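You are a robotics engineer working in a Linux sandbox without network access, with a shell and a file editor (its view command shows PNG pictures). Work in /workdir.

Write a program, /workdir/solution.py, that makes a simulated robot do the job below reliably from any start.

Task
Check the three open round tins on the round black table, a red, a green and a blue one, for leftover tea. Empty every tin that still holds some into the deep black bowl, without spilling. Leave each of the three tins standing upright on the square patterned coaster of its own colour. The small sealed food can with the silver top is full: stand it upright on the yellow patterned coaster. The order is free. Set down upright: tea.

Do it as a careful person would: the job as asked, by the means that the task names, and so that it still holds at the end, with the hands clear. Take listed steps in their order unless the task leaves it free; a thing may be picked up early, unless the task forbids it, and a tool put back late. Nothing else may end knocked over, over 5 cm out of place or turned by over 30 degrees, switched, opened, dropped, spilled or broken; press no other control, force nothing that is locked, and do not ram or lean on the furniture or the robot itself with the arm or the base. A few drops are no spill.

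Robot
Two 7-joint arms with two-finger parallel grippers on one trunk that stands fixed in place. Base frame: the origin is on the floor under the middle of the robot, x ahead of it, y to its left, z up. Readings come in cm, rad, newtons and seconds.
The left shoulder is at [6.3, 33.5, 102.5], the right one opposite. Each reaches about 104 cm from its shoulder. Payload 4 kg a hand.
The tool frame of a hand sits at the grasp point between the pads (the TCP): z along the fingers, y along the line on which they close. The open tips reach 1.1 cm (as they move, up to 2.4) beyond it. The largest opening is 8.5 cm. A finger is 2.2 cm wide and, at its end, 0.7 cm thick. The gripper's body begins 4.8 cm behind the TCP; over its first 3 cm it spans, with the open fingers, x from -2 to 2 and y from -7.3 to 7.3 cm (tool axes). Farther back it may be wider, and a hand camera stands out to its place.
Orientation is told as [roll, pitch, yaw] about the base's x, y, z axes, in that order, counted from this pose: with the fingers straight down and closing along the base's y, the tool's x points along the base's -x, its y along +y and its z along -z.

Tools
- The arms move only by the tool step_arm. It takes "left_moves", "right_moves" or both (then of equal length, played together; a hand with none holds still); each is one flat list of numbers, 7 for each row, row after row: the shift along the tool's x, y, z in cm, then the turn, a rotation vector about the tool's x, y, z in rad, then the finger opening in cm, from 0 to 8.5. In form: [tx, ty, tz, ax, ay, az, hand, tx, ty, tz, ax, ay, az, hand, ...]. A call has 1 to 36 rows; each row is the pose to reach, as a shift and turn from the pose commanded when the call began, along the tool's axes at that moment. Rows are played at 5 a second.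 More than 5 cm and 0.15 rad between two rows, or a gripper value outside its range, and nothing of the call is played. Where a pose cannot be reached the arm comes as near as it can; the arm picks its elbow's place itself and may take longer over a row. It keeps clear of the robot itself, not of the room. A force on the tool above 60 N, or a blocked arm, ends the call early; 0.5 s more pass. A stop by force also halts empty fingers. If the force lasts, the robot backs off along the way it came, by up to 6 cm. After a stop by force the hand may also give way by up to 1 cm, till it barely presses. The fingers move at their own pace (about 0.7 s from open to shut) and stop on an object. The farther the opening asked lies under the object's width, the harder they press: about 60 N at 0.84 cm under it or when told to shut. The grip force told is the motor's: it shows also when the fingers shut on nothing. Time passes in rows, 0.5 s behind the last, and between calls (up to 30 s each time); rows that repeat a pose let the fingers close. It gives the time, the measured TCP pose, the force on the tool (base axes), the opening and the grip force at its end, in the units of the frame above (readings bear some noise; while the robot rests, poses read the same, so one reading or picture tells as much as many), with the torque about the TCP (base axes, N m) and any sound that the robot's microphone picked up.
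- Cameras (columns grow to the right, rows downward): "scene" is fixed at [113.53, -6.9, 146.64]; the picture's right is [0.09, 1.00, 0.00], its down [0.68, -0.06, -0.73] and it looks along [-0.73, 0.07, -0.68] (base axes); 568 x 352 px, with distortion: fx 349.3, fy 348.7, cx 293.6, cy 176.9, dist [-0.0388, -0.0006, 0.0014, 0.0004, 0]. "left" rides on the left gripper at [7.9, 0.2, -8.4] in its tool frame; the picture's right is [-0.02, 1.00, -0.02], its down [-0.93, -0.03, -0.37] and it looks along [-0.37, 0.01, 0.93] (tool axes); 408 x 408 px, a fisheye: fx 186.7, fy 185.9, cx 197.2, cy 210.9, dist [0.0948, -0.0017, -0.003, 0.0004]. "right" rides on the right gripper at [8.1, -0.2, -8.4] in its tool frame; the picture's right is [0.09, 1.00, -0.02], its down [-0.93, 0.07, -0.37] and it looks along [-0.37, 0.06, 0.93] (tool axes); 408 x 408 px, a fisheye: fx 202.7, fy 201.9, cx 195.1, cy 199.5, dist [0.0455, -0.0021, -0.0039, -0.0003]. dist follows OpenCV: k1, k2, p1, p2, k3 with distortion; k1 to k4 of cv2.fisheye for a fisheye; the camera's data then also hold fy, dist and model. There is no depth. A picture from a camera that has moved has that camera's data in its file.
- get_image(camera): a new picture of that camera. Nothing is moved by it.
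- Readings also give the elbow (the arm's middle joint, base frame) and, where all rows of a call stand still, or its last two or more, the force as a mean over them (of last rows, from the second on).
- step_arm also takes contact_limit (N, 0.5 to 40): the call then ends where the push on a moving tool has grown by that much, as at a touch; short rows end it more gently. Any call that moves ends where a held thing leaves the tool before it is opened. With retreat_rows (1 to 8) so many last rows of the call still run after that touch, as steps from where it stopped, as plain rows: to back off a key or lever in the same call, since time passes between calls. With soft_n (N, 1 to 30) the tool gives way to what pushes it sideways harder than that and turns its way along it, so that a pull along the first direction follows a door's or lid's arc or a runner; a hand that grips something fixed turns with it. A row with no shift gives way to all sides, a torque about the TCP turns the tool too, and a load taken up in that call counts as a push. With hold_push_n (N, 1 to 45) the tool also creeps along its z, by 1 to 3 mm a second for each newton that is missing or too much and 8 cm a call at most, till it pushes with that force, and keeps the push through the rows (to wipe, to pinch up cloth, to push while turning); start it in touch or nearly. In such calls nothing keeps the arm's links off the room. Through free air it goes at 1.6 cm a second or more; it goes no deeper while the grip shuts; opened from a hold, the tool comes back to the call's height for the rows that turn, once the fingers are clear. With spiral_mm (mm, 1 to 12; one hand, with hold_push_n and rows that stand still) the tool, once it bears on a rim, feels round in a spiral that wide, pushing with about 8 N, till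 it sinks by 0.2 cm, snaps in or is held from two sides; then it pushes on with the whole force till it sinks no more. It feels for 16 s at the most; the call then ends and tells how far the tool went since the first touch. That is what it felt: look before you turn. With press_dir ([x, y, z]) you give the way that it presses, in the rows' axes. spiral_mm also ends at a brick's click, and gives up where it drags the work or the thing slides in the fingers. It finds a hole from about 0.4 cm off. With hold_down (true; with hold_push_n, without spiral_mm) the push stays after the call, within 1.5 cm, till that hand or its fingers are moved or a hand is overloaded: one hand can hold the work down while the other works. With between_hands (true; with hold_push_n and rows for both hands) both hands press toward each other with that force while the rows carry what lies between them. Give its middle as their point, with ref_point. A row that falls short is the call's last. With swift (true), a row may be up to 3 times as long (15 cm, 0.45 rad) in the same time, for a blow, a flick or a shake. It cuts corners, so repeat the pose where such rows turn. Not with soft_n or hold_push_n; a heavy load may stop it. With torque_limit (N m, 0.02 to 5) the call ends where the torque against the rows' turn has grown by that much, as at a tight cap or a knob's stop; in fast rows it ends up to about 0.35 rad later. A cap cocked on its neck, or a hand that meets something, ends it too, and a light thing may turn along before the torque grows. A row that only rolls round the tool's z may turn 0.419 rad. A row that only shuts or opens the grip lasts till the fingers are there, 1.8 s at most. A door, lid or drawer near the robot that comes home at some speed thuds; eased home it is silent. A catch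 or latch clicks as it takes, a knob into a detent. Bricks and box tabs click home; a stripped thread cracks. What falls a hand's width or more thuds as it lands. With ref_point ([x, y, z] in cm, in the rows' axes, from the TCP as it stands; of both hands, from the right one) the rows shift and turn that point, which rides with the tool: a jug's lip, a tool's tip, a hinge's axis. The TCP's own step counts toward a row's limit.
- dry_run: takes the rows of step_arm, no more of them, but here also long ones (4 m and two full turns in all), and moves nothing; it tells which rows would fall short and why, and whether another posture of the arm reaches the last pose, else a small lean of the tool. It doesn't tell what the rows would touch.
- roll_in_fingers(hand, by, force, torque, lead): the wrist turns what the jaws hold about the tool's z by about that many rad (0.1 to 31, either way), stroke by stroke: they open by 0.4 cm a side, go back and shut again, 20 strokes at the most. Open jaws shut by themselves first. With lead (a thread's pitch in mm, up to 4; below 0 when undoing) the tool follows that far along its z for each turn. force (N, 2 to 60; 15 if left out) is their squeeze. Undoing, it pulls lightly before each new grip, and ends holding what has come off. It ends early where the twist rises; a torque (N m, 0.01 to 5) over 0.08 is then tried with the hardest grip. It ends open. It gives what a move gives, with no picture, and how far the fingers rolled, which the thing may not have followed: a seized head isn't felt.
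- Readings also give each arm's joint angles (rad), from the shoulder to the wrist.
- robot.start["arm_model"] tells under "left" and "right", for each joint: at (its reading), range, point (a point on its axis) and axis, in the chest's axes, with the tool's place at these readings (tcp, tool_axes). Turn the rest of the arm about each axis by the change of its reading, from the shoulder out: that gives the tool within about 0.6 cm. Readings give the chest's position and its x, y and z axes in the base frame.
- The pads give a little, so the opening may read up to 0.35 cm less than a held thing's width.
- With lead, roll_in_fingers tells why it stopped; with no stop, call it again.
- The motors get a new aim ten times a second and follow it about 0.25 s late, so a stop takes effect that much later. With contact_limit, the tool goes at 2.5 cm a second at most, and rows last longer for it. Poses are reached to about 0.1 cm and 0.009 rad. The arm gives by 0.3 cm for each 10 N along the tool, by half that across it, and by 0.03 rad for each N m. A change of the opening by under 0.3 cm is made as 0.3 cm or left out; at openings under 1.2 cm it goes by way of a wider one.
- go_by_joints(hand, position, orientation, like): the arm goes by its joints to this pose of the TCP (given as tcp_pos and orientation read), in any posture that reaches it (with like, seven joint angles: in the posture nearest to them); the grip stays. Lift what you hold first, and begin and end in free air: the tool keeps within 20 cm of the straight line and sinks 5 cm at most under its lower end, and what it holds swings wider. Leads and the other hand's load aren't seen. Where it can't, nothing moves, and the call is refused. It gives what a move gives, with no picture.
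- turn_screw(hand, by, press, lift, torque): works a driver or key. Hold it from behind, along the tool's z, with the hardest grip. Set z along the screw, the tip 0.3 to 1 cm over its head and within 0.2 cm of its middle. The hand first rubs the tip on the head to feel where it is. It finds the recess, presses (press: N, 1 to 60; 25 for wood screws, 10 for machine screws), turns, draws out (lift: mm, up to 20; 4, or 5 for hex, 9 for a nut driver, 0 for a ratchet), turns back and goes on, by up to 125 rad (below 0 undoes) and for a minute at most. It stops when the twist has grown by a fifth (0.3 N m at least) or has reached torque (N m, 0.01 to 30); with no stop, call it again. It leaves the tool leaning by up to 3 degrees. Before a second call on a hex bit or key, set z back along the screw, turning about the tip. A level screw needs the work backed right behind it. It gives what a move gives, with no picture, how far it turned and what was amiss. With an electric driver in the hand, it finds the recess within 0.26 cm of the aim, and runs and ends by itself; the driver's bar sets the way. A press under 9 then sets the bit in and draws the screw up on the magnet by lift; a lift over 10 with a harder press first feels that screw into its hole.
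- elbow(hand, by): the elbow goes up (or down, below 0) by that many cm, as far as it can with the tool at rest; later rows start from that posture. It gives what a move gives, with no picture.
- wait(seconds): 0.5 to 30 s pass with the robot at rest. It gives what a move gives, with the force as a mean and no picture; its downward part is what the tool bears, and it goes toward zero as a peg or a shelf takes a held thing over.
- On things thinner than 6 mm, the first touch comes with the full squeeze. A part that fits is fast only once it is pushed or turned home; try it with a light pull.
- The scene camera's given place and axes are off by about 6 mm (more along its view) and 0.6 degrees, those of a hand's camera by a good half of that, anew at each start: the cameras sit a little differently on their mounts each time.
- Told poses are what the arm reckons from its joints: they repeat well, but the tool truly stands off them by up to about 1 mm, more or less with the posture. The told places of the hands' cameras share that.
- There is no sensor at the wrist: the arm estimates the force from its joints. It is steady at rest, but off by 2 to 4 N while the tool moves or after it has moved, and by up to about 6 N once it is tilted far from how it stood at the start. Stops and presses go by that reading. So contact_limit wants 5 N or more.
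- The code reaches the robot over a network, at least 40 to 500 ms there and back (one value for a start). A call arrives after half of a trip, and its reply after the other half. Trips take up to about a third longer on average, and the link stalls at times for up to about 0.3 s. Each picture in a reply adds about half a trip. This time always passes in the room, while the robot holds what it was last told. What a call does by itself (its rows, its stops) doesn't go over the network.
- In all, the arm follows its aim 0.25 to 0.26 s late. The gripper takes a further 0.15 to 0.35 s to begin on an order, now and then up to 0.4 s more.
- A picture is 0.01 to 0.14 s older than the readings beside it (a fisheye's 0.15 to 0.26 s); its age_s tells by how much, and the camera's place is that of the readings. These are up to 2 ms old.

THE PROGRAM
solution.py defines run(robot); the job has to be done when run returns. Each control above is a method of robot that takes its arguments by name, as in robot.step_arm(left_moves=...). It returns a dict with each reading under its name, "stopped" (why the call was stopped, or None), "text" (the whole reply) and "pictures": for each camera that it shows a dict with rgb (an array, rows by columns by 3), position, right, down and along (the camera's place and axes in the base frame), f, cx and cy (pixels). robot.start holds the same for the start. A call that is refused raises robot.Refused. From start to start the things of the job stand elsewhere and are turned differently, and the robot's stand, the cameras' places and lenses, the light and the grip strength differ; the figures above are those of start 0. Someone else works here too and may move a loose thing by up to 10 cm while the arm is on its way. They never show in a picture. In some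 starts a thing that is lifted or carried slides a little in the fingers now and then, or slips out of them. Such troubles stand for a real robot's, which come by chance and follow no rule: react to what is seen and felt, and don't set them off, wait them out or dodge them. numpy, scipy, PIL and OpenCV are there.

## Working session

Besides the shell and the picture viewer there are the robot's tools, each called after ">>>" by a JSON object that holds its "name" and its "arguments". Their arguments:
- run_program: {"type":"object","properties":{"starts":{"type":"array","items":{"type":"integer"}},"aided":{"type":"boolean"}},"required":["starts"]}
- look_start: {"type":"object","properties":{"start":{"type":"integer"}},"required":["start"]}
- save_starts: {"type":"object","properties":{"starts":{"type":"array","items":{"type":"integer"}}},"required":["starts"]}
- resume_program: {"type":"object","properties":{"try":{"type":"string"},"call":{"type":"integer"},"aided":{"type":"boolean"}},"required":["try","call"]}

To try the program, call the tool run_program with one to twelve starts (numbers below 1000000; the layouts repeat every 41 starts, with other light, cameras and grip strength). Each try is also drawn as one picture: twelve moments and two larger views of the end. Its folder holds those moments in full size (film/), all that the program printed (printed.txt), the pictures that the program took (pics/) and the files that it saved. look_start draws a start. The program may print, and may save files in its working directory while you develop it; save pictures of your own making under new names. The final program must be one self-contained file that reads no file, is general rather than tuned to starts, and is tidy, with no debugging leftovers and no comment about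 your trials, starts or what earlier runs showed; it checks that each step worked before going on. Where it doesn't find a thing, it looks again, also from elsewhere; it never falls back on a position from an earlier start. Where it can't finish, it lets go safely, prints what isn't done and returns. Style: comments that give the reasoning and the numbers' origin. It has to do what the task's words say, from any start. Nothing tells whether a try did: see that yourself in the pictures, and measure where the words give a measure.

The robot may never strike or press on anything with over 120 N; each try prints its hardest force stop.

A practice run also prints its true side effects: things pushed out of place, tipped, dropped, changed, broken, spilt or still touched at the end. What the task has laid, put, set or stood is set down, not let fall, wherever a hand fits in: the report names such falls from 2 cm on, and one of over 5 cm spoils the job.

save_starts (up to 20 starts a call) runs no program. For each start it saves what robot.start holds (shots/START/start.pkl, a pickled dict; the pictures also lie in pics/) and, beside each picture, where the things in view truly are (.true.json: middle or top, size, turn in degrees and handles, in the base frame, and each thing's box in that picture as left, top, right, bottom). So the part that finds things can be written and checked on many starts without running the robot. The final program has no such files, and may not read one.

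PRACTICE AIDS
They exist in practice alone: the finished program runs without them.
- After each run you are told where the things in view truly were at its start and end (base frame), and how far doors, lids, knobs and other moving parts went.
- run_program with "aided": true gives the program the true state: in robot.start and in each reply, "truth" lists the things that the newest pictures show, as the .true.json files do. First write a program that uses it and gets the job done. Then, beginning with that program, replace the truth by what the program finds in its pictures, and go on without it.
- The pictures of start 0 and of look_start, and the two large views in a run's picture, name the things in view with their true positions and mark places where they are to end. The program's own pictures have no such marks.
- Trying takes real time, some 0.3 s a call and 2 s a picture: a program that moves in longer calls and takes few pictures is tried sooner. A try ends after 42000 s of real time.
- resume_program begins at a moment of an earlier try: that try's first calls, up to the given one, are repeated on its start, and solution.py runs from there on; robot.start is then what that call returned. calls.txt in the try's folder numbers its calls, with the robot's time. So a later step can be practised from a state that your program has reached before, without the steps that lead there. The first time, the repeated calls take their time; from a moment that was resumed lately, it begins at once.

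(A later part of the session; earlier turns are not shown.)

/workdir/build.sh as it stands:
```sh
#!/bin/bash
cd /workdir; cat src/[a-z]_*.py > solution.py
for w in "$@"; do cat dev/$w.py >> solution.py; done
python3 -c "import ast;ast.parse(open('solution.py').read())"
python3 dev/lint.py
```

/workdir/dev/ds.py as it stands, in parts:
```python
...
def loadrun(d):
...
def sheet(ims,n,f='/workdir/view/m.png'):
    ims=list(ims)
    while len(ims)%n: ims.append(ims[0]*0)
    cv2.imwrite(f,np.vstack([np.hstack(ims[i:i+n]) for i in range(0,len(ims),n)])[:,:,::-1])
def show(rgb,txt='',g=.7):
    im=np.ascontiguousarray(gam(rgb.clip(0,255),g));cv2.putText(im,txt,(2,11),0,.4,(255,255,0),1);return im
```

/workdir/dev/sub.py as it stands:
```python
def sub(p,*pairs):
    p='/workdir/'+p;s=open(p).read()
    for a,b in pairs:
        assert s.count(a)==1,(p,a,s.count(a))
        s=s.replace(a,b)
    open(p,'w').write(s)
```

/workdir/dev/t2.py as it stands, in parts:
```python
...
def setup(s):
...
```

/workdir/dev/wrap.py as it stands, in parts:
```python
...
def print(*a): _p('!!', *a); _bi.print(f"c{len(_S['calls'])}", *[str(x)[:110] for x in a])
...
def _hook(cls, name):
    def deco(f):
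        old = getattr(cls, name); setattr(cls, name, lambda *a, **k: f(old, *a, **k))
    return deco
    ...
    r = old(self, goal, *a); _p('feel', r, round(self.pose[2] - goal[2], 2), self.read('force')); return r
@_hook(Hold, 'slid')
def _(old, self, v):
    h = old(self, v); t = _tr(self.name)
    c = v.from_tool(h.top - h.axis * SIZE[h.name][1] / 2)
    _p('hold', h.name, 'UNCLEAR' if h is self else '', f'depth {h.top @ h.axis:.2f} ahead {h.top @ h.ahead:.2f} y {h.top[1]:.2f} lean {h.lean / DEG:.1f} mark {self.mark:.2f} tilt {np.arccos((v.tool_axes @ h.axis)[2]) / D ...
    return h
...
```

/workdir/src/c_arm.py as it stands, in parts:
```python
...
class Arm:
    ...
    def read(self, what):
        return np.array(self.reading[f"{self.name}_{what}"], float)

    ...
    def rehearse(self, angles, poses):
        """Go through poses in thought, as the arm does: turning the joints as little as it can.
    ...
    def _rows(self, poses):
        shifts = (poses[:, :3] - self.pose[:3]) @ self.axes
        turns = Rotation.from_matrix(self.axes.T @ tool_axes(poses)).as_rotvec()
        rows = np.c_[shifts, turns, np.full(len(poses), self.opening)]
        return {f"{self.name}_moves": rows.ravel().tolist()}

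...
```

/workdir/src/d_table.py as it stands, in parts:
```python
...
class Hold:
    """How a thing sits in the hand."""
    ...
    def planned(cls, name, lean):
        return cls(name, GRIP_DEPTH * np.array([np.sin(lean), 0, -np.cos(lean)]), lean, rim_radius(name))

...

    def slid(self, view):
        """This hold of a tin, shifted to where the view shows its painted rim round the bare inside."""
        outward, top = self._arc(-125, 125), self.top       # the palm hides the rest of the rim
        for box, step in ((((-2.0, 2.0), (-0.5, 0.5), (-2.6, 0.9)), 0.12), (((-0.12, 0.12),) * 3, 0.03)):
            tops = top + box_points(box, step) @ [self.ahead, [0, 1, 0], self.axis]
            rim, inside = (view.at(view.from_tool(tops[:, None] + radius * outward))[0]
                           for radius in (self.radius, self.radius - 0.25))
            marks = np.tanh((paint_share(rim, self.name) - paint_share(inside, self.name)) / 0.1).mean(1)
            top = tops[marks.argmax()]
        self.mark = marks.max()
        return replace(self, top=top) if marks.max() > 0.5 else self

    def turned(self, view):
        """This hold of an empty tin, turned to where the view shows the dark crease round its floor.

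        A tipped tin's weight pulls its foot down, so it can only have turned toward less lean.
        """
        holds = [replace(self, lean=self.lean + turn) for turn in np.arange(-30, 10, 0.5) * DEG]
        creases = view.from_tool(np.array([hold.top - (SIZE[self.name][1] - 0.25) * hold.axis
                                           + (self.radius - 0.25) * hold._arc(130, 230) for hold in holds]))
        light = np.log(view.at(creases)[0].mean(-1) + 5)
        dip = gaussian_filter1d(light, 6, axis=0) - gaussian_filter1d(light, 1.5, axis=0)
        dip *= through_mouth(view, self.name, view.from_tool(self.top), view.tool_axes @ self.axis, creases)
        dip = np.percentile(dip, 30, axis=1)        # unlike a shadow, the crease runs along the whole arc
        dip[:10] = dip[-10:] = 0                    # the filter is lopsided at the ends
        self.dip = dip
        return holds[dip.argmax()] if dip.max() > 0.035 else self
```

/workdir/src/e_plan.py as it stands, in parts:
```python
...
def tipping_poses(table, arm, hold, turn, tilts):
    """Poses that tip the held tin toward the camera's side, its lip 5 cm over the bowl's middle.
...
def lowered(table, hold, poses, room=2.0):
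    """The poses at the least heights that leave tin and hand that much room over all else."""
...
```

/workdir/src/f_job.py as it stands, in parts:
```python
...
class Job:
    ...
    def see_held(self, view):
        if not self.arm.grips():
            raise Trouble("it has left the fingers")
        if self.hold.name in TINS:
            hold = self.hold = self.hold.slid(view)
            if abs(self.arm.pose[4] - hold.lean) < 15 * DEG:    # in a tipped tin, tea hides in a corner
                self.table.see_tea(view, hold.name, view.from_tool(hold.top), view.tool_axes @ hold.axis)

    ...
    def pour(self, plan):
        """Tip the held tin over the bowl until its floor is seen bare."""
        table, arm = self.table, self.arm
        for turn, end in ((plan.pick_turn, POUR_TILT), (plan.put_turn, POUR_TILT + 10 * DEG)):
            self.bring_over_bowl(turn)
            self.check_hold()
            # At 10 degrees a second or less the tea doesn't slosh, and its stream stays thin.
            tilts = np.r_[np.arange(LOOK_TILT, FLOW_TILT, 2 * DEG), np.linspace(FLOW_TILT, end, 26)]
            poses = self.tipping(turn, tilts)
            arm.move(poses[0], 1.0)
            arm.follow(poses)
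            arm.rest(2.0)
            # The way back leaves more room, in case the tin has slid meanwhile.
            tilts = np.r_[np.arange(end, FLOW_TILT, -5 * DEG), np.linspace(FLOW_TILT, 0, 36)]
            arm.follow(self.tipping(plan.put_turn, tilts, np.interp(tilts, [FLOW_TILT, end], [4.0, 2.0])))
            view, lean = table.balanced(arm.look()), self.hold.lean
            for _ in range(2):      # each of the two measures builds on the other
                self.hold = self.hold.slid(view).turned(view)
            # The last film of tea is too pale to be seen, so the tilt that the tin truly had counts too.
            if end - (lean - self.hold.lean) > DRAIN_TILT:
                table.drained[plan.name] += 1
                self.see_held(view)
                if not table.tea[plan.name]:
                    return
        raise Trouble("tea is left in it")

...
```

>>> {"name": "resume_program", "arguments": {"try": "013_start85", "call": 148, "aided": true}}

```text
start 85: the program ran to its end; ended at 324 s after 6 calls; force stops 0; side effects: the hand isn't clear of caddy5; picture: runs/016_start85/film.png
truly, at the start (base frame, cm): thyme tea caddy middle [58.2, -11.4, 78.0], turned 93.0 degrees; deep bowl middle [50.8, 8.1, 78.5], turned 157.0 degrees; carpet-pattern coaster middle [68.4, 11.9, 73.2], turned -84.0 degrees; green tea caddy middle [44.2, -12.3, 78.0], turned 93.0 degrees; carpet-pattern coaster middle [59.1, 22.2, 73.2], turned -92.0 degrees; black tea caddy middle [41.2, 22.6, 78.0], turned 93.0 degrees; carpet-pattern coaster middle [68.4, -1.2, 73.2], turned 109.0 degrees; can of vegetables middle [32.9, 10.7, 77.1], turned -28.0 degrees; carpet-pattern coaster middle [32.7, -3.2, 73.2], turned -83.0 degrees
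truly, at the end (base frame, cm): thyme tea caddy middle [58.2, -11.4, 78.0], turned 93.0 degrees; deep bowl middle [50.8, 8.1, 78.5], turned 157.0 degrees; carpet-pattern coaster middle [68.4, 11.9, 73.2], turned -84.0 degrees; green tea caddy middle [60.0, 23.2, 78.4], turned 46.0 degrees; carpet-pattern coaster middle [59.7, 22.8, 73.2], turned -92.0 degrees; black tea caddy middle [68.6, -1.2, 78.4], turned 103.0 degrees; carpet-pattern coaster middle [68.4, -1.2, 73.2], turned 109.0 degrees; can of vegetables middle [32.7, -3.2, 77.5], turned -28.0 degrees; carpet-pattern coaster middle [32.7, -3.2, 73.2], turned -83.0 degrees; black side table middle [50.4, 3.1, 36.6], turned 93.0 degrees; sink cupboard left door middle [61.1, 41.7, 47.2], turned to 0.0 degrees (shut 0.0, open 100.0)
truly, parts that move: sink cupboard left door turns from 0 (shut) to 100 (open) degrees: 0 at the start, 0 to 0 on the way, 0 at the end
[0.002, 0.236, -2.334] [([59.2, 22.4, 82.3], 2), ([59.1, 22.2, 73.2], 0)]
[59.21, 22.39, 82.26] [-2.1, -1.1, 1.2] [([59.3, 22.4, 78.6], 2), ([59.1, 22.2, 73.2], 0)]
8.5 8.52 0.0 [([60.0, 23.2, 78.4], 0), ([59.7, 22.8, 73.2], 0)]
```

```bash
cd /workdir && cat > solution.py <<'EOF'
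import numpy as np
def run(robot):
    def tr(tag):
        o=robot.get_image(camera='right')
        print(tag,[(t['centre'],t['tilt']) for t in o['truth'] if 'green' in t['name'] or ('coaster' in t['name'] and t['centre'][1]>18)])
    d=np.array([-np.sin(.323),0,np.cos(.323)])
    for k in range(4):
        o=robot.step_arm(right_moves=sum([[*(d*.2*j),0,0,0,6.4] for j in range(1,31)],[]),contact_limit=6)
        tr(f"{o['right_tcp_pos']} {o['right_force']} {o['right_torque']}")
    for k in range(3):
        o=robot.step_arm(right_moves=sum([[*(d*.1*j),0,0,0,6.4] for j in range(1,3)],[]))
        tr(f"{o['right_tcp_pos']} {o['right_force']} {o['right_torque']}")
    o=robot.step_arm(right_moves=[0,0,0,0,0,0,8.5]*2)
    tr("open")
EOF
```

```text
(no output)
```

>>> {"name": "resume_program", "arguments": {"try": "013_start85", "call": 148, "aided": true}}

```text
start 85: the program ran to its end; ended at 338 s after 16 calls; force stops 0; side effects: the hand isn't clear of caddy5; picture: runs/017_start85/film.png
truly, at the start (base frame, cm): thyme tea caddy middle [58.2, -11.4, 78.0], turned 93.0 degrees; deep bowl middle [50.8, 8.1, 78.5], turned 157.0 degrees; carpet-pattern coaster middle [68.4, 11.9, 73.2], turned -84.0 degrees; green tea caddy middle [44.2, -12.3, 78.0], turned 93.0 degrees; carpet-pattern coaster middle [59.1, 22.2, 73.2], turned -92.0 degrees; black tea caddy middle [41.2, 22.6, 78.0], turned 93.0 degrees; carpet-pattern coaster middle [68.4, -1.2, 73.2], turned 109.0 degrees; can of vegetables middle [32.9, 10.7, 77.1], turned -28.0 degrees; carpet-pattern coaster middle [32.7, -3.2, 73.2], turned -83.0 degrees
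truly, at the end (base frame, cm): thyme tea caddy middle [58.2, -11.4, 78.0], turned 93.0 degrees; deep bowl middle [50.8, 8.1, 78.5], turned 157.0 degrees; carpet-pattern coaster middle [68.4, 11.9, 73.2], turned -84.0 degrees; green tea caddy middle [60.9, 24.4, 78.4], turned 47.0 degrees; carpet-pattern coaster middle [60.2, 23.7, 73.2], turned -92.0 degrees; black tea caddy middle [68.6, -1.2, 78.4], turned 103.0 degrees; carpet-pattern coaster middle [68.4, -1.2, 73.2], turned 109.0 degrees; can of vegetables middle [32.7, -3.2, 77.5], turned -28.0 degrees; carpet-pattern coaster middle [32.7, -3.2, 73.2], turned -83.0 degrees; black side table middle [50.4, 3.1, 36.6], turned 93.0 degrees; sink cupboard left door middle [61.1, 41.7, 47.2], turned to 0.0 degrees (shut 0.0, open 100.0)
truly, parts that move: sink cupboard left door turns from 0 (shut) to 100 (open) degrees: 0 at the start, 0 to 0 on the way, 0 at the end
[59.25, 22.36, 81.8] [-1.0, 0.3, -0.4] [0.04, -0.12, 0.37] [([59.5, 22.6, 78.8], 5), ([59.1, 22.2, 73.2], 0)]
[59.25, 22.36, 81.78] [-1.4, 0.7, -1.1] [0.04, -0.17, 0.3] [([59.5, 22.6, 78.8], 5), ([59.1, 22.2, 73.2], 0)]
[59.25, 22.37, 81.78] [-1.1, 0.0, -0.4] [0.09, -0.11, 0.31] [([59.5, 22.6, 78.8], 5), ([59.1, 22.2, 73.2], 0)]
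[59.26, 22.39, 81.76] [-1.8, 0.2, -1.1] [0.23, -0.26, 0.23] [([59.5, 22.7, 78.7], 4), ([59.1, 22.2, 73.2], 0)]
[59.27, 22.37, 81.78] [-3.4, -0.2, 0.8] [0.06, -0.34, 0.18] [([59.5, 22.7, 78.8], 5), ([59.1, 22.3, 73.2], 0)]
[59.28, 22.4, 81.77] [-3.8, -0.6, 3.1] [-0.01, -0.27, 0.18] [([59.5, 22.7, 78.8], 5), ([59.1, 22.3, 73.2], 0)]
[59.3, 22.45, 81.77] [-3.9, -1.0, 5.1] [-0.09, -0.18, 0.19] [([59.6, 22.7, 78.8], 5), ([59.1, 22.3, 73.2], 0)]
open [([60.9, 24.4, 78.4], 0), ([60.2, 23.7, 73.2], 0)]
```

```bash
cd /workdir/dev && cat > s4.py <<'EOF'
from ds import *
ims=[]
for d in ['011_start41','012_start43','012_start46','012_start47','012_start51','012_start53','013_start56','013_start58','013_start85','013_start86']:
    tb,vs,L=loadrun('../runs/'+d)
    v=[v for v in vs if v.r['hold'] and v.r['hold']['name']=='can'][-1]
    ims.append(show(v.rgb[120:380,60:340],f"{d} {v.r['hold']['lean']/DEG:.0f}",1))
sheet(ims,5)
EOF
python3 s4.py
```

```text
(no output)
```

View /workdir/view/m.png

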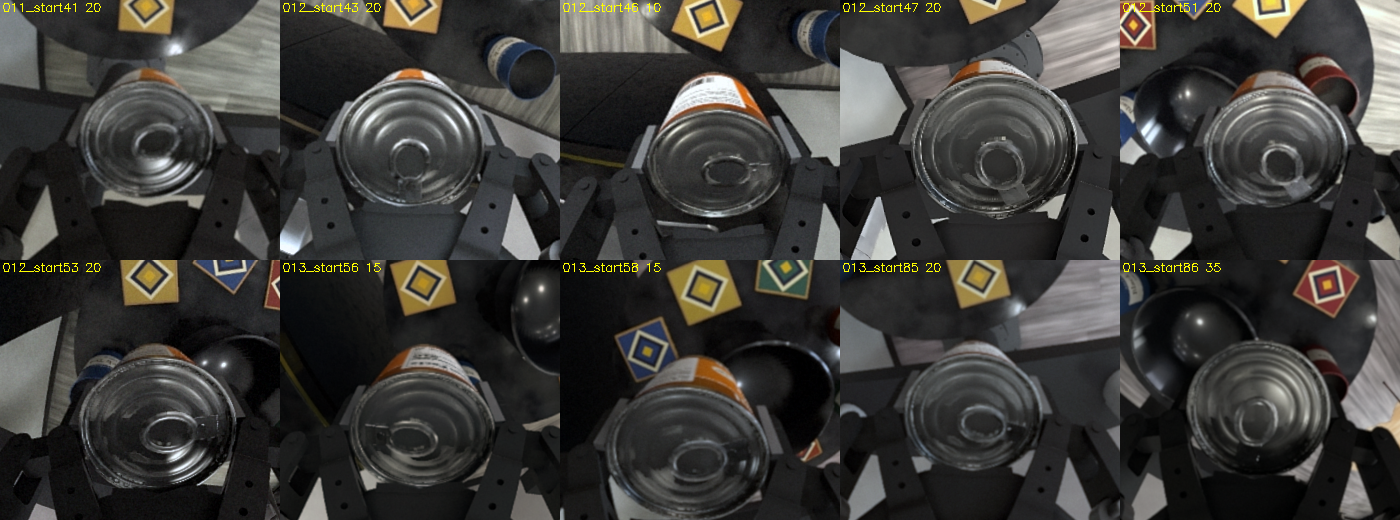

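```bash
cd /workdir && python3 - <<'EOF'
exec(open('dev/sub.py').read())
sub('src/d_table.py',("(-2.6, 0.9)), 0.12)","(-4.3, 0.9)), 0.12)"))
EOF
cd dev && cat > t14.py <<'EOF'
from ds import *
from multiprocessing import Pool
def one(d):
    tb,vs,L=loadrun(d);out=[]
    for i,v in enumerate(vs):
        h=v.r['hold']
        if not h or h['name']=='can' or h['name'] not in v.T: continue
        st=v.r['stack'][1]
        if h['name']!='blue' and st not in('pour','put_on_coaster'): continue
        h0=Hold(**h);t=v.T[h0.name]
        t0=time.time();h=h0
        for _ in range(2): 
            a=h.slid(v);h=a.turned(v)
        # true lean from true centre and measured top
        c=(np.array(t['centre'])-v.tcp)@v.tool_axes
        pl=v.r['pose'][4]/DEG
        cands=[pl+t['tilt'],pl-t['tilt']]
        ax=h.top-c;la=np.arctan2(ax[0],-ax[2])/DEG
        tl=min(cands,key=lambda x:abs(x-la))
        out.append((d[-11:],i,h.name,st,h0.lean/DEG,h.lean/DEG,tl,a.dip.max(),h.top@h.axis,np.linalg.norm(h.top-5*h.axis-c),time.time()-t0))
    return out
R=sum(Pool(4).map(one,sorted(sum([glob.glob('../runs/'+a+'_*') for a in sys.argv[1:]],[]))),[])
e=np.array([r[5]-r[6] for r in R]);print(len(R),'mean',e.mean(),'sd',e.std(),'time',np.mean([r[-1] for r in R]))
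for n in TINS: 
    x=np.array([r[5]-r[6] for r in R if r[2]==n]);print(n,x.mean().round(2),x.std().round(2),np.percentile([r[7] for r in R if r[2]==n],[0,10,50]))
for r in R:
    if abs(r[5]-r[6])>2 or abs(r[4]-r[6])>3 or r[9]>.5: print(*r[:4],np.array(r[4:-1]))
EOF
nproc; python3 t14.py 011 012 013
```

```text
2
153 mean 0.29738562091503157 sd 0.8429599043347897 time 0.6040877049265344
red 0.26 0.72 [0.03 0.06 0.1 ]
green 0.05 0.55 [0.04 0.06 0.1 ]
blue 0.58 1.07 [0.02 0.05 0.08]
012_start46 23 blue put_on_coaster [15.   15.   10.    0.02  2.1   0.48]
012_start50 38 red pour [40.   32.   31.    0.09  1.89  0.13]
012_start55 22 blue pick_up [10.   12.5  10.    0.11  2.51  0.27]
013_start56 23 blue put_on_coaster [25.   21.5  21.    0.12  2.27  0.25]
013_start57 28 blue put_on_coaster [20.   20.   17.    0.03 -1.55  0.74]
013_start82 29 green pour [35.   31.   30.    0.11  2.39  0.31]
013_start85 30 green put_on_coaster [18.5  14.   13.    0.06  1.74  0.26]
013_start86 31 green pour [30.   22.5  22.    0.06  2.52  0.23]
013_start86 39 red put_on_coaster [33.   34.   31.    0.09  1.64  0.47]
```

```bash
cd /workdir && grep -n "PLAN\|CALL\|!!" runs/013_start60/debug.txt | cut -c1-420; cat > dev/t15.py <<'EOF'
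from ds import *
tb,vs,L=loadrun(sys.argv[1]);a,b=map(int,sys.argv[2:4]);h=sys.argv[4]
for i in range(a,b):
    n,k,o=L['calls'][i]
    if n in('dry_run','get_image','wait'): continue
    print(i+1,n,o[h+'_tcp_pos'],o[h+'_orientation'],o[h+'_joint angles'],o[h+'_elbow'])
EOF
cd dev; python3 t15.py ../runs/013_start60 112 150 left; cat t2.py | head -40
```

```text
7:c49 v16 t98 PLAN can False left [20. 60. 40.]
14:c81 v21 t142 PLAN blue False left [25. 40. 10.]
23:c113 v26 t184 PLAN green True left [35. 60. 60.]
27:c135 v28 t218 CALL dry_run ['left hand would fall short: row 36 (row 36: joint 7 at its end (1 is at the shoulder); short by 0.2 cm and 0.925 rad; another posture of the arm reaches the last pose)']
28:c137 v28 t219 CALL dry_run ['left hand would fall short: row 36 (row 36: joint 7 at its end (1 is at the shoulder); short by 0.2 cm and 0.925 rad; another posture of the arm reaches the last pose)']
29:c137 v28 t219 !! Trouble with the green tin: the left arm can't reach [56. -1. 95.]
34:c165 v32 t265 PLAN green True right [30. 50. 60.]
47:c216 v39 t352 PLAN red True right [35. 50. 40.]
115 step_arm [56.29, -15.42, 86.17] [-0.005, 0.611, -2.871] [1.038, 0.977, 0.061, 1.07, 0.642, 1.009, -1.609] [24.2, 3.19, 125.99]
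117 step_arm [56.32, -15.41, 79.54] [-0.005, 0.611, -2.871] [1.052, 1.07, 0.094, 1.101, 0.66, 0.904, -1.686] [24.81, 1.21, 122.6]
118 step_arm [56.3, -15.52, 79.52] [-0.005, 0.611, -2.871] [1.052, 1.072, 0.093, 1.1, 0.658, 0.906, -1.686] [24.81, 1.21, 122.6]
120 step_arm [56.32, -15.5, 94.69] [-0.005, 0.609, -2.871] [1.021, 0.892, 0.024, 0.963, 0.618, 1.173, -1.494] [23.48, 5.31, 128.88]
124 step_arm [56.48, -0.65, 95.07] [-0.003, 0.609, -2.611] [0.944, 0.703, 0.119, 1.332, 0.602, 1.075, -1.674] [22.5, 11.21, 134.52]
126 step_arm [55.47, 4.16, 95.96] [0.005, 0.262, 2.773] [0.298, 0.555, -0.403, 1.475, 0.34, 0.915, -0.428] [27.19, 27.08, 138.37]
130 step_arm [55.44, 4.06, 93.74] [0.004, 0.262, 2.775] [0.311, 0.578, -0.387, 1.511, 0.358, 0.855, -0.45] [27.91, 26.6, 137.89]
132 step_arm [64.53, 4.19, 89.47] [0.002, -0.924, 0.522] [0.639, 0.915, -0.356, 1.428, 1.388, 1.211, 0.951] [33.0, 13.71, 128.3]
133 step_arm [62.81, 3.11, 94.08] [0.005, -1.398, 0.514] [0.878, 1.026, -0.171, 1.489, 1.62, 1.501, 0.646] [29.41, 5.71, 124.41]
136 elbow [62.81, 3.14, 94.07] [0.004, -1.397, 0.517] [0.878, 1.025, -0.171, 1.489, 1.62, 1.501, 0.648] [29.41, 5.71, 124.41]
140 step_arm [62.82, 3.14, 94.67] [0.004, -1.397, 0.519] [0.876, 1.014, -0.173, 1.489, 1.616, 1.499, 0.658] [29.2, 5.89, 124.8]
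142 step_arm [62.85, 3.14, 94.62] [-0.002, 0.087, 0.52] [0.248, 1.044, -0.782, 0.648, 0.572, 1.632, 1.93] [41.18, 24.91, 124.09]
144 step_arm [56.24, -15.57, 94.69] [0.002, 0.609, -2.869] [1.103, 0.888, 0.22, 0.977, 0.45, 1.122, -1.417] [21.3, 4.0, 128.9]
146 step_arm [56.3, -15.59, 83.59] [0.002, 0.608, -2.869] [1.122, 1.014, 0.251, 1.094, 0.468, 0.913, -1.543] [21.98, 0.99, 124.59]
148 step_arm [56.3, -15.57, 79.56] [0.0, 0.609, -2.862] [1.131, 1.079, 0.267, 1.101, 0.468, 0.859, -1.588] [22.4, -0.42, 122.21]
149 step_arm [56.3, -15.58, 79.57] [0.0, 0.609, -2.862] [1.131, 1.079, 0.267, 1.101, 0.468, 0.859, -1.588] [22.31, -0.4, 122.2]
exec(open('/workdir/dev/ds.py').read())
NM=['red','bowl','c_red','green','c_green','blue','c_blue','can','c_yellow']
def setup(s):
    d=load(s);T=dict(zip(NM,truth(s)));z=T['bowl']['foot_top_z'][0]
    rb=types.SimpleNamespace(start=d);arms=[Arm(rb,h) for h in('left','right')]
    tb=Table.__new__(Table);tb.z=z;tb.radius=28
    tb.middle=find_table([a.view(d) for a in arms],np.array(T['bowl']['centre']),z)[0]
    tb.tops={n:np.r_[T[n]['centre'][:2],T[n]['foot_top_z'][1]] for n in SIZE}
    tb.coasters={c:np.r_[T['c_'+c]['centre'][:2],z+.5] for c in HUE}
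    tb.tea=dict(red=True,green=True,blue=False,can=False)
    for a in arms: a.left_bound=max(a.left_bound,tb.middle[1]+43)
    return tb,arms
if __name__=='__main__':
  for s in range(0,20):
    tb,arms=setup(s);tb.tea['blue']=len(sys.argv)>1
    o=f'{s:2d} ';t0=time.time()
    for n in ('can','blue','green','red'):
        try:
            p=choose_plan(tb,arms,n,[])
            o+=f'| {n[0]} {p.info[0]:4.2f}/{p.info[1]:4.2f}/{200-p.info[2]:<3d} {p.arm.name[0]} l{p.lean/DEG:2.0f} {p.pick_turn/DEG:4.0f} {p.put_turn/DEG:4.0f} '
        except Trouble: o+=f'| {n} NONE '
        tb.tops[n]=tb.goal(n)
    print(o,round(time.time()-t0,1))
```

```bash
cd /workdir/dev; cat > t16.py <<'EOF'
__name__='x'
exec(open('t2.py').read())
tb,arms=setup(19);arm=arms[0]
print(np.array(arm.model['range']).T)
h=Hold.planned('green',35*DEG)
tilts=np.r_[np.arange(POUR_TILT,FLOW_TILT,-5*DEG),np.linspace(FLOW_TILT,0,36)]
P=lowered(tb,h,tipping_poses(tb,arm,h,60*DEG,tilts),np.interp(tilts,[FLOW_TILT,POUR_TILT],[4,2]))
q=np.array([0.878,1.026,-0.171,1.489,1.62,1.501,0.646])
for k,p in enumerate(P):
    q=arm.rehearse(q,p[None])[0]
    if k%4==0: print(k,p,q)
EOF
python3 t16.py
```

```text
[[-3.05 -2.2  -3.05  0.03 -3.05 -2.04 -3.05]
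 [ 3.05  2.2   3.05  2.53  3.05  2.04  3.05]]
0 [62.87  3.34 93.72 -2.62 -1.4 ] [ 0.88  1.03 -0.17  1.49  1.62  1.5   0.64]
4 [64.16  4.08 90.72 -2.62 -1.05] [ 0.7   0.93 -0.31  1.46  1.47  1.28  0.85]
8 [65.21  4.69 92.09 -2.62 -0.7 ] [ 0.48  0.85 -0.49  1.31  1.18  1.19  1.25]
12 [64.74  6.11 93.76 -2.35 -0.51] [ 0.43  0.9  -0.54  1.04  0.94  1.4   1.33]
16 [63.23  7.46 94.39 -1.99 -0.37] [ 0.41  0.95 -0.54  0.84  0.77  1.58  1.17]
20 [61.25  8.13 94.88 -1.63 -0.23] [ 0.34  0.93 -0.55  0.82  0.61  1.61  0.89]
24 [59.11  7.97 95.21 -1.27 -0.09] [ 0.25  0.85 -0.56  0.97  0.46  1.49  0.56]
28 [57.18  6.98 95.39 -0.91  0.05] [ 0.19  0.73 -0.54  1.19  0.35  1.26  0.21]
32 [55.8   5.33 95.41 -0.55  0.19] [ 0.23  0.6  -0.46  1.41  0.31  1.   -0.19]
36 [55.18  3.3  95.26 -0.19  0.33] [ 0.43  0.53 -0.28  1.55  0.39  0.82 -0.7 ]
40 [55.4   1.26 94.96  0.17  0.47] [ 0.74  0.55 -0.04  1.54  0.55  0.83 -1.27]
44 [56.37 -0.45 94.5   0.53  0.61] [ 0.95  0.7   0.13  1.36  0.6   1.05 -1.68]
```

```bash
cd /workdir && python3 - <<'EOF'
exec(open('dev/sub.py').read())
sub('src/c_arm.py',
('''        rows = np.c_[shifts''','''        for k in range(1, len(turns)):      # a turn past half a circle has to go on the same way round
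            if np.linalg.norm(turns[k] - turns[k - 1]) > np.pi:
                turns[k] *= 1 - 2 * np.pi / np.linalg.norm(turns[k])
        rows = np.c_[shifts'''))
sub('src/d_table.py',
('''    def slid(self, view):
''','''    def as_seen(self, view, empty):
        """This hold of a tin, as the view shows it. Its turn in the fingers shows only if it is empty."""
        hold = self._slid(view)
        if empty:
            turned = hold._turned(view)._slid(view)._turned(view)       # each measure builds on the other
            # A tipped tin's weight pulls its foot down, toward less lean; the measure is good to a degree.
            if turned.lean < self.lean - 1.2 * DEG:
                return turned
        return hold

    def _slid(self, view):
'''),
('"""This hold of a tin, shifted to where the view shows its painted','"""This hold, shifted to where the view shows the painted'),
('''    def turned(self, view):
        """This hold of an empty tin, turned to where the view shows the dark crease round its floor.

        A tipped tin's weight pulls its foot down, so it can only have turned toward less lean.
        """
''','''    def _turned(self, view):
        """This hold, turned to where the view shows the dark crease round the tin's floor."""
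'''),
('''        self.mark = marks.max()
''',''),
('''        self.dip = dip
''',''))
sub('src/f_job.py',
('''            hold = self.hold = self.hold.slid(view)
''','''            hold = self.hold = self.hold.as_seen(view, empty=not self.table.tea[self.hold.name])
'''),
('''            for _ in range(2):      # each of the two measures builds on the other
                self.hold = self.hold.slid(view).turned(view)
''','''            self.hold = self.hold.as_seen(view, empty=True)
'''))
sub('dev/wrap.py',("""@_hook(Hold, 'slid')
def _(old, self, v):
    h = old(self, v);""","""@_hook(Hold, 'as_seen')
def _(old, self, v, empty):
    h = old(self, v, empty);"""),("mark {self.mark:.2f}","mark 1"))
EOF
./build.sh wrap
```

```text
UNUSED __getattr__
```

>>> {"name": "run_program", "arguments": {"starts": [60], "aided": true}}

```text
start 60: the program ran to its end; ended at 345 s after 209 calls; force stops 0; side effects: none; picture: runs/018_start60/film.png
truly, at the start (base frame, cm): thyme tea caddy middle [70.3, -13.9, 77.1], turned 96.0 degrees; deep bowl middle [60.9, 2.2, 77.6], turned 117.0 degrees; carpet-pattern coaster middle [79.6, -2.9, 72.3], turned -68.0 degrees; green tea caddy middle [56.4, -15.5, 77.1], turned 96.0 degrees; carpet-pattern coaster middle [44.3, -6.5, 72.3], turned -95.0 degrees; black tea caddy middle [51.4, 19.2, 77.1], turned 96.0 degrees; carpet-pattern coaster middle [78.4, 10.1, 72.3], turned -104.0 degrees; can of vegetables middle [43.3, 6.1, 76.2], turned -51.0 degrees; carpet-pattern coaster middle [69.3, 20.0, 72.3], turned -82.0 degrees
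truly, at the end (base frame, cm): thyme tea caddy middle [79.7, -2.7, 77.6], turned 93.0 degrees; deep bowl middle [60.9, 2.2, 77.6], turned 117.0 degrees; carpet-pattern coaster middle [79.6, -2.9, 72.3], turned -68.0 degrees; green tea caddy middle [44.4, -6.6, 77.6], turned 94.0 degrees; carpet-pattern coaster middle [44.3, -6.5, 72.3], turned -95.0 degrees; black tea caddy middle [78.5, 9.9, 77.6], turned 66.0 degrees; carpet-pattern coaster middle [78.4, 10.1, 72.3], turned -104.0 degrees; can of vegetables middle [69.2, 19.9, 76.7], turned -47.0 degrees; carpet-pattern coaster middle [69.3, 20.0, 72.3], turned -82.0 degrees
truly, parts that move: sink cupboard left door turns from 0 (shut) to 100 (open) degrees: 0 at the start, 0 to 0 on the way, 0 at the end
```

>>> {"name": "run_program", "arguments": {"starts": [57,86,89,90,91,92,93,94,95,96,97,98], "aided": true}}

```text
start 57: the program ran to its end; ended at 422 s after 235 calls; force stops 0; side effects: none; picture: runs/019_start57/film.png
truly, at the start (base frame, cm): thyme tea caddy middle [54.7, -3.7, 77.8], turned 96.0 degrees; deep bowl middle [46.7, 14.1, 78.3], turned 48.0 degrees; carpet-pattern coaster middle [64.3, 7.7, 73.0], turned 96.0 degrees; green tea caddy middle [40.8, -5.1, 77.8], turned 96.0 degrees; carpet-pattern coaster middle [63.6, 20.7, 73.0], turned -85.0 degrees; black tea caddy middle [36.3, 29.7, 77.8], turned 96.0 degrees; carpet-pattern coaster middle [28.6, 4.2, 73.0], turned -85.0 degrees; can of vegetables middle [27.7, 16.5, 76.9], turned -65.0 degrees; carpet-pattern coaster middle [53.9, 30.3, 73.0], turned -65.0 degrees
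truly, at the end (base frame, cm): thyme tea caddy middle [64.3, 7.9, 78.3], turned 96.0 degrees; deep bowl middle [46.7, 14.1, 78.3], turned 48.0 degrees; carpet-pattern coaster middle [64.3, 7.7, 73.0], turned 96.0 degrees; green tea caddy middle [63.6, 20.5, 78.3], turned 114.0 degrees; carpet-pattern coaster middle [63.6, 20.7, 73.0], turned -85.0 degrees; black tea caddy middle [28.7, 4.3, 78.3], turned 90.0 degrees; carpet-pattern coaster middle [28.6, 4.2, 73.0], turned -85.0 degrees; can of vegetables middle [53.8, 30.2, 77.4], turned -60.0 degrees; carpet-pattern coaster middle [53.9, 30.3, 73.0], turned -65.0 degrees
truly, parts that move: sink cupboard left door turns from 0 (shut) to 100 (open) degrees: 0 at the start, 0 to 0 on the way, 0 at the end
c56 Trouble with the food can: stopped in row 7 (left hand): the held thing left the tool; the commanded pose is n

start 86: the program ran to its end; ended at 356 s after 213 calls; force stops 0; side effects: none; picture: runs/019_start86/film.png
truly, at the start (base frame, cm): thyme tea caddy middle [64.0, -11.2, 76.6], turned 88.0 degrees; deep bowl middle [55.0, 6.9, 77.1], turned 92.0 degrees; carpet-pattern coaster middle [75.5, -1.3, 71.8], turned -72.0 degrees; green tea caddy middle [50.0, -10.8, 76.6], turned 88.0 degrees; carpet-pattern coaster middle [67.8, 23.0, 71.8], turned 81.0 degrees; black tea caddy middle [50.0, 24.2, 76.6], turned 88.0 degrees; carpet-pattern coaster middle [39.2, -0.3, 71.8], turned 109.0 degrees; can of vegetables middle [38.5, 13.4, 75.7], turned -96.0 degrees; carpet-pattern coaster middle [76.0, 11.3, 71.8], turned 102.0 degrees
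truly, at the end (base frame, cm): thyme tea caddy middle [75.5, -1.3, 77.1], turned 73.0 degrees; deep bowl middle [55.0, 6.9, 77.1], turned 92.0 degrees; carpet-pattern coaster middle [75.5, -1.3, 71.8], turned -72.0 degrees; green tea caddy middle [67.9, 23.0, 77.0], turned 94.0 degrees; carpet-pattern coaster middle [67.8, 23.0, 71.8], turned 81.0 degrees; black tea caddy middle [39.2, -0.3, 77.0], turned 54.0 degrees; carpet-pattern coaster middle [39.2, -0.3, 71.8], turned 109.0 degrees; can of vegetables middle [75.9, 11.3, 76.1], turned -49.0 degrees; carpet-pattern coaster middle [76.0, 11.3, 71.8], turned 102.0 degrees
truly, parts that move: sink cupboard left door turns from 0 (shut) to 100 (open) degrees: 0 at the start, 0 to 0 on the way, 0 at the end

start 89: the program ran to its end; ended at 359 s after 209 calls; force stops 0; side effects: none; picture: runs/019_start89/film.png
truly, at the start (base frame, cm): thyme tea caddy middle [58.5, -20.2, 77.4], turned 89.0 degrees; deep bowl middle [51.4, -3.1, 77.9], turned 110.0 degrees; carpet-pattern coaster middle [61.5, 13.5, 72.7], turned -68.0 degrees; green tea caddy middle [44.5, -20.0, 77.4], turned 89.0 degrees; carpet-pattern coaster middle [69.6, 2.2, 72.7], turned -75.0 degrees; black tea caddy middle [43.9, 15.0, 77.4], turned 89.0 degrees; carpet-pattern coaster middle [34.1, -10.0, 72.7], turned -91.0 degrees; can of vegetables middle [35.0, 4.1, 76.5], turned -52.0 degrees; carpet-pattern coaster middle [69.4, -10.6, 72.7], turned -86.0 degrees
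truly, at the end (base frame, cm): thyme tea caddy middle [61.5, 13.6, 77.9], turned 86.0 degrees; deep bowl middle [51.4, -3.1, 77.9], turned 110.0 degrees; carpet-pattern coaster middle [61.5, 13.5, 72.7], turned -68.0 degrees; green tea caddy middle [69.6, 2.3, 77.9], turned 60.0 degrees; carpet-pattern coaster middle [69.7, 2.2, 72.7], turned -75.0 degrees; black tea caddy middle [34.1, -10.0, 77.9], turned 88.0 degrees; carpet-pattern coaster middle [34.1, -10.0, 72.7], turned -91.0 degrees; can of vegetables middle [69.4, -10.6, 77.0], turned 25.0 degrees; carpet-pattern coaster middle [69.4, -10.6, 72.7], turned -86.0 degrees
truly, parts that move: sink cupboard left door turns from 0 (shut) to 100 (open) degrees: 0 at the start, 0 to 0 on the way, 0 at the end

start 90: the program ran to its end; ended at 364 s after 209 calls; force stops 0; side effects: none; picture: runs/019_start90/film.png
truly, at the start (base frame, cm): thyme tea caddy middle [64.3, -14.9, 78.1], turned 94.0 degrees; deep bowl middle [54.0, 4.4, 78.6], turned -43.0 degrees; carpet-pattern coaster middle [75.1, -3.9, 73.3], turned -96.0 degrees; green tea caddy middle [50.3, -15.9, 78.1], turned 94.0 degrees; carpet-pattern coaster middle [73.8, 8.2, 73.3], turned -73.0 degrees; black tea caddy middle [47.0, 19.0, 78.1], turned 94.0 degrees; carpet-pattern coaster middle [38.7, -6.4, 73.3], turned -52.0 degrees; can of vegetables middle [37.3, 6.7, 77.2], turned -30.0 degrees; carpet-pattern coaster middle [65.3, 19.4, 73.3], turned -91.0 degrees
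truly, at the end (base frame, cm): thyme tea caddy middle [75.0, -3.8, 78.6], turned 75.0 degrees; deep bowl middle [54.0, 4.4, 78.6], turned -43.0 degrees; carpet-pattern coaster middle [75.1, -3.9, 73.3], turned -96.0 degrees; green tea caddy middle [73.8, 8.0, 78.6], turned 78.0 degrees; carpet-pattern coaster middle [73.8, 8.2, 73.3], turned -73.0 degrees; black tea caddy middle [38.6, -6.5, 78.6], turned 83.0 degrees; carpet-pattern coaster middle [38.7, -6.4, 73.3], turned -52.0 degrees; can of vegetables middle [65.2, 19.4, 77.7], turned -33.0 degrees; carpet-pattern coaster middle [65.3, 19.4, 73.3], turned -91.0 degrees
truly, parts that move: sink cupboard left door turns from 0 (shut) to 100 (open) degrees: 0 at the start, 0 to 0 on the way, 0 at the end

start 91: the program ran to its end; ended at 431 s after 216 calls; force stops 0; side effects: none; picture: runs/019_start91/film.png
truly, at the start (base frame, cm): thyme tea caddy middle [69.3, -12.9, 77.3], turned 95.0 degrees; deep bowl middle [61.8, 4.4, 77.8], turned -4.0 degrees; carpet-pattern coaster middle [79.4, -2.3, 72.5], turned 87.0 degrees; green tea caddy middle [55.3, -14.1, 77.3], turned 95.0 degrees; carpet-pattern coaster middle [78.1, 10.4, 72.5], turned -80.0 degrees; black tea caddy middle [51.3, 20.7, 77.3], turned 95.0 degrees; carpet-pattern coaster middle [43.3, -5.4, 72.5], turned -99.0 degrees; can of vegetables middle [41.1, 8.4, 76.4], turned -85.0 degrees; carpet-pattern coaster middle [69.7, 21.2, 72.5], turned 76.0 degrees
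truly, at the end (base frame, cm): thyme tea caddy middle [79.5, -2.2, 77.8], turned 110.0 degrees; deep bowl middle [61.9, 4.4, 77.8], turned -4.0 degrees; carpet-pattern coaster middle [79.5, -2.3, 72.5], turned 87.0 degrees; green tea caddy middle [78.1, 10.4, 77.8], turned 171.0 degrees; carpet-pattern coaster middle [78.1, 10.4, 72.5], turned -80.0 degrees; black tea caddy middle [43.3, -5.3, 77.8], turned 95.0 degrees; carpet-pattern coaster middle [43.3, -5.4, 72.5], turned -99.0 degrees; can of vegetables middle [69.6, 21.2, 76.9], turned -80.0 degrees; carpet-pattern coaster middle [69.7, 21.2, 72.5], turned 76.0 degrees
truly, parts that move: sink cupboard left door turns from 0 (shut) to 100 (open) degrees: 0 at the start, 0 to 0 on the way, 0 at the end

start 92: the program ran to its end; ended at 387 s after 211 calls; force stops 0; side effects: none; picture: runs/019_start92/film.png
truly, at the start (base frame, cm): thyme tea caddy middle [52.5, -26.1, 78.1], turned 83.0 degrees; deep bowl middle [47.0, -7.8, 78.7], turned -127.0 degrees; carpet-pattern coaster middle [59.2, 7.2, 73.4], turned -90.0 degrees; green tea caddy middle [38.6, -24.4, 78.1], turned 83.0 degrees; carpet-pattern coaster middle [29.0, -12.7, 73.4], turned 74.0 degrees; black tea caddy middle [41.7, 10.4, 78.1], turned 83.0 degrees; carpet-pattern coaster middle [66.6, -4.2, 73.4], turned -131.0 degrees; can of vegetables middle [30.2, 2.0, 77.2], turned -60.0 degrees; carpet-pattern coaster middle [64.4, -16.9, 73.4], turned -122.0 degrees
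truly, at the end (base frame, cm): thyme tea caddy middle [59.2, 7.2, 78.6], turned 99.0 degrees; deep bowl middle [47.0, -7.8, 78.7], turned -127.0 degrees; carpet-pattern coaster middle [59.2, 7.2, 73.4], turned -90.0 degrees; green tea caddy middle [29.1, -12.7, 78.6], turned 74.0 degrees; carpet-pattern coaster middle [29.0, -12.7, 73.4], turned 74.0 degrees; black tea caddy middle [66.6, -4.0, 78.6], turned -6.0 degrees; carpet-pattern coaster middle [66.6, -4.3, 73.4], turned -131.0 degrees; can of vegetables middle [64.3, -17.0, 77.7], turned -53.0 degrees; carpet-pattern coaster middle [64.4, -16.9, 73.4], turned -122.0 degrees
truly, parts that move: sink cupboard left door turns from 0 (shut) to 100 (open) degrees: 0 at the start, 0 to 0 on the way, 0 at the end

start 93: the program ran to its end; ended at 400 s after 212 calls; force stops 0; side effects: none; picture: runs/019_start93/film.png
truly, at the start (base frame, cm): thyme tea caddy middle [71.9, -19.5, 76.7], turned 91.0 degrees; deep bowl middle [63.7, -2.0, 77.3], turned 86.0 degrees; carpet-pattern coaster middle [74.3, 15.0, 72.0], turned -98.0 degrees; green tea caddy middle [58.0, -19.9, 76.7], turned 91.0 degrees; carpet-pattern coaster middle [82.5, -9.7, 72.0], turned -86.0 degrees; black tea caddy middle [56.1, 15.1, 76.7], turned 91.0 degrees; carpet-pattern coaster middle [81.9, 3.9, 72.0], turned -81.0 degrees; can of vegetables middle [46.4, 2.5, 75.8], turned 109.0 degrees; carpet-pattern coaster middle [46.9, -10.4, 72.0], turned -95.0 degrees
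truly, at the end (base frame, cm): thyme tea caddy middle [74.4, 15.2, 77.2], turned 51.0 degrees; deep bowl middle [63.7, -2.0, 77.3], turned 86.0 degrees; carpet-pattern coaster middle [74.3, 15.0, 72.0], turned -98.0 degrees; green tea caddy middle [82.6, -9.6, 77.2], turned 42.0 degrees; carpet-pattern coaster middle [82.5, -9.8, 72.0], turned -86.0 degrees; black tea caddy middle [82.0, 3.9, 77.2], turned 60.0 degrees; carpet-pattern coaster middle [81.9, 3.9, 72.0], turned -81.0 degrees; can of vegetables middle [46.9, -10.5, 76.3], turned 110.0 degrees; carpet-pattern coaster middle [46.9, -10.4, 72.0], turned -95.0 degrees
truly, parts that move: sink cupboard left door turns from 0 (shut) to 100 (open) degrees: 0 at the start, 0 to 0 on the way, 0 at the end

start 94: the program ran to its end; ended at 348 s after 209 calls; force stops 0; side effects: none; picture: runs/019_start94/film.png
truly, at the start (base frame, cm): thyme tea caddy middle [62.8, -19.1, 77.0], turned 89.0 degrees; deep bowl middle [55.2, -1.6, 77.5], turned 28.0 degrees; carpet-pattern coaster middle [74.2, -8.8, 72.2], turned -76.0 degrees; green tea caddy middle [48.8, -18.7, 77.0], turned 89.0 degrees; carpet-pattern coaster middle [37.9, -8.3, 72.2], turned -85.0 degrees; black tea caddy middle [48.7, 16.3, 77.0], turned 89.0 degrees; carpet-pattern coaster middle [74.0, 3.8, 72.2], turned 76.0 degrees; can of vegetables middle [38.1, 6.7, 76.1], turned 24.0 degrees; carpet-pattern coaster middle [66.6, 14.6, 72.2], turned 113.0 degrees
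truly, at the end (base frame, cm): thyme tea caddy middle [74.2, -8.6, 77.5], turned 85.0 degrees; deep bowl middle [55.2, -1.6, 77.5], turned 28.0 degrees; carpet-pattern coaster middle [74.2, -8.8, 72.2], turned -76.0 degrees; green tea caddy middle [38.1, -8.5, 77.5], turned 64.0 degrees; carpet-pattern coaster middle [37.9, -8.3, 72.2], turned -85.0 degrees; black tea caddy middle [74.2, 3.6, 77.5], turned 48.0 degrees; carpet-pattern coaster middle [74.1, 3.7, 72.2], turned 76.0 degrees; can of vegetables middle [66.7, 14.6, 76.6], turned 27.0 degrees; carpet-pattern coaster middle [66.6, 14.5, 72.2], turned 113.0 degrees
truly, parts that move: sink cupboard left door turns from 0 (shut) to 100 (open) degrees: 0 at the start, 0 to 0 on the way, 0 at the end

start 95: the program ran to its end; ended at 393 s after 211 calls; force stops 0; side effects: none; picture: runs/019_start95/film.png
truly, at the start (base frame, cm): thyme tea caddy middle [61.9, -21.0, 76.5], turned 86.0 degrees; deep bowl middle [55.0, -2.4, 77.0], turned -66.0 degrees; carpet-pattern coaster middle [37.7, -8.8, 71.7], turned -95.0 degrees; green tea caddy middle [47.9, -20.0, 76.5], turned 86.0 degrees; carpet-pattern coaster middle [74.0, -11.6, 71.7], turned 101.0 degrees; black tea caddy middle [49.5, 15.0, 76.5], turned 86.0 degrees; carpet-pattern coaster middle [67.3, 13.1, 71.7], turned -69.0 degrees; can of vegetables middle [39.2, 4.4, 75.6], turned 143.0 degrees; carpet-pattern coaster middle [74.2, 1.6, 71.7], turned 107.0 degrees
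truly, at the end (base frame, cm): thyme tea caddy middle [37.9, -8.6, 77.0], turned 106.0 degrees; deep bowl middle [55.0, -2.4, 77.0], turned -66.0 degrees; carpet-pattern coaster middle [37.7, -8.8, 71.7], turned -95.0 degrees; green tea caddy middle [74.1, -11.3, 77.0], turned 84.0 degrees; carpet-pattern coaster middle [74.0, -11.6, 71.7], turned 101.0 degrees; black tea caddy middle [67.6, 13.1, 77.0], turned 91.0 degrees; carpet-pattern coaster middle [67.3, 13.1, 71.7], turned -69.0 degrees; can of vegetables middle [74.2, 1.6, 76.1], turned 109.0 degrees; carpet-pattern coaster middle [74.3, 1.6, 71.7], turned 107.0 degrees
truly, parts that move: sink cupboard left door turns from 0 (shut) to 100 (open) degrees: 0 at the start, 0 to 0 on the way, 0 at the end

start 96: the program ran to its end; ended at 360 s after 211 calls; force stops 0; side effects: none; picture: runs/019_start96/film.png
truly, at the start (base frame, cm): thyme tea caddy middle [68.2, -15.7, 77.5], turned 95.0 degrees; deep bowl middle [59.4, 4.2, 78.0], turned 93.0 degrees; carpet-pattern coaster middle [42.6, -7.6, 72.7], turned -89.0 degrees; green tea caddy middle [54.3, -16.9, 77.5], turned 95.0 degrees; carpet-pattern coaster middle [77.0, 8.5, 72.7], turned -85.0 degrees; black tea caddy middle [50.2, 17.8, 77.5], turned 95.0 degrees; carpet-pattern coaster middle [68.4, 18.5, 72.7], turned 106.0 degrees; can of vegetables middle [40.8, 4.6, 76.6], turned 170.0 degrees; carpet-pattern coaster middle [78.7, -4.4, 72.7], turned 117.0 degrees
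truly, at the end (base frame, cm): thyme tea caddy middle [42.6, -7.8, 78.0], turned 55.0 degrees; deep bowl middle [59.4, 4.2, 78.0], turned 93.0 degrees; carpet-pattern coaster middle [42.6, -7.6, 72.7], turned -89.0 degrees; green tea caddy middle [77.1, 8.3, 78.0], turned 92.0 degrees; black tea caddy middle [68.5, 18.3, 78.0], turned 92.0 degrees; carpet-pattern coaster middle [68.4, 18.5, 72.7], turned 106.0 degrees; can of vegetables middle [78.6, -4.4, 77.1], turned -166.0 degrees; carpet-pattern coaster middle [78.7, -4.4, 72.7], turned 117.0 degrees
truly, parts that move: sink cupboard left door turns from 0 (shut) to 100 (open) degrees: 0 at the start, 0 to 0 on the way, 0 at the end

start 97: the program ran to its end; ended at 503 s after 245 calls; force stops 0; side effects: none; picture: runs/019_start97/film.png
truly, at the start (base frame, cm): thyme tea caddy middle [46.8, -14.8, 76.8], turned 51.0 degrees; deep bowl middle [52.0, 2.3, 77.3], turned 82.0 degrees; carpet-pattern coaster middle [34.1, 8.7, 72.0], turned -118.0 degrees; green tea caddy middle [35.9, -6.0, 76.8], turned 51.0 degrees; carpet-pattern coaster middle [69.6, -3.6, 72.0], turned -107.0 degrees; black tea caddy middle [56.9, 21.9, 76.8], turned 51.0 degrees; carpet-pattern coaster middle [61.4, -13.5, 72.0], turned -115.0 degrees; can of vegetables middle [42.7, 19.3, 75.9], turned 85.0 degrees; carpet-pattern coaster middle [70.5, 9.4, 72.0], turned 42.0 degrees
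truly, at the end (base frame, cm): thyme tea caddy middle [34.0, 8.9, 77.2], turned 90.0 degrees; deep bowl middle [52.0, 2.3, 77.3], turned 82.0 degrees; carpet-pattern coaster middle [34.1, 8.7, 72.0], turned -118.0 degrees; green tea caddy middle [69.9, -3.5, 77.3], turned 81.0 degrees; carpet-pattern coaster middle [69.5, -3.6, 72.0], turned -107.0 degrees; black tea caddy middle [61.4, -13.4, 77.3], turned 54.0 degrees; carpet-pattern coaster middle [61.4, -13.5, 72.0], turned -115.0 degrees; can of vegetables middle [70.4, 9.4, 76.3], turned 46.0 degrees; carpet-pattern coaster middle [70.5, 9.4, 72.0], turned 42.0 degrees
truly, parts that move: sink cupboard left door turns from 0 (shut) to 100 (open) degrees: 0 at the start, 0 to 0 on the way, 0 at the end
c55 Trouble with the food can: stopped in row 12 (right hand): the held thing left the tool; the commanded pose is

start 98: the program ran to its end; ended at 375 s after 220 calls; force stops 0; side effects: none; picture: runs/019_start98/film.png
truly, at the start (base frame, cm): thyme tea caddy middle [54.7, -3.7, 77.8], turned 96.0 degrees; deep bowl middle [46.7, 14.1, 78.3], turned 48.0 degrees; carpet-pattern coaster middle [64.3, 7.7, 73.0], turned 96.0 degrees; green tea caddy middle [40.8, -5.1, 77.8], turned 96.0 degrees; carpet-pattern coaster middle [63.6, 20.7, 73.0], turned -85.0 degrees; black tea caddy middle [36.3, 29.7, 77.8], turned 96.0 degrees; carpet-pattern coaster middle [28.6, 4.2, 73.0], turned -85.0 degrees; can of vegetables middle [27.7, 16.5, 76.9], turned -65.0 degrees; carpet-pattern coaster middle [53.9, 30.3, 73.0], turned -65.0 degrees
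truly, at the end (base frame, cm): thyme tea caddy middle [64.2, 7.7, 78.3], turned 99.0 degrees; deep bowl middle [46.7, 14.1, 78.3], turned 48.0 degrees; carpet-pattern coaster middle [64.3, 7.7, 73.0], turned 96.0 degrees; green tea caddy middle [63.6, 20.5, 78.3], turned 131.0 degrees; carpet-pattern coaster middle [63.6, 20.7, 73.0], turned -85.0 degrees; black tea caddy middle [28.3, 4.1, 78.3], turned -13.0 degrees; carpet-pattern coaster middle [28.6, 4.2, 73.0], turned -85.0 degrees; can of vegetables middle [53.9, 30.4, 77.4], turned -20.0 degrees; carpet-pattern coaster middle [53.9, 30.3, 73.0], turned -65.0 degrees
truly, parts that move: sink cupboard left door turns from 0 (shut) to 100 (open) degrees: 0 at the start, 0 to 0 on the way, 0 at the end
```

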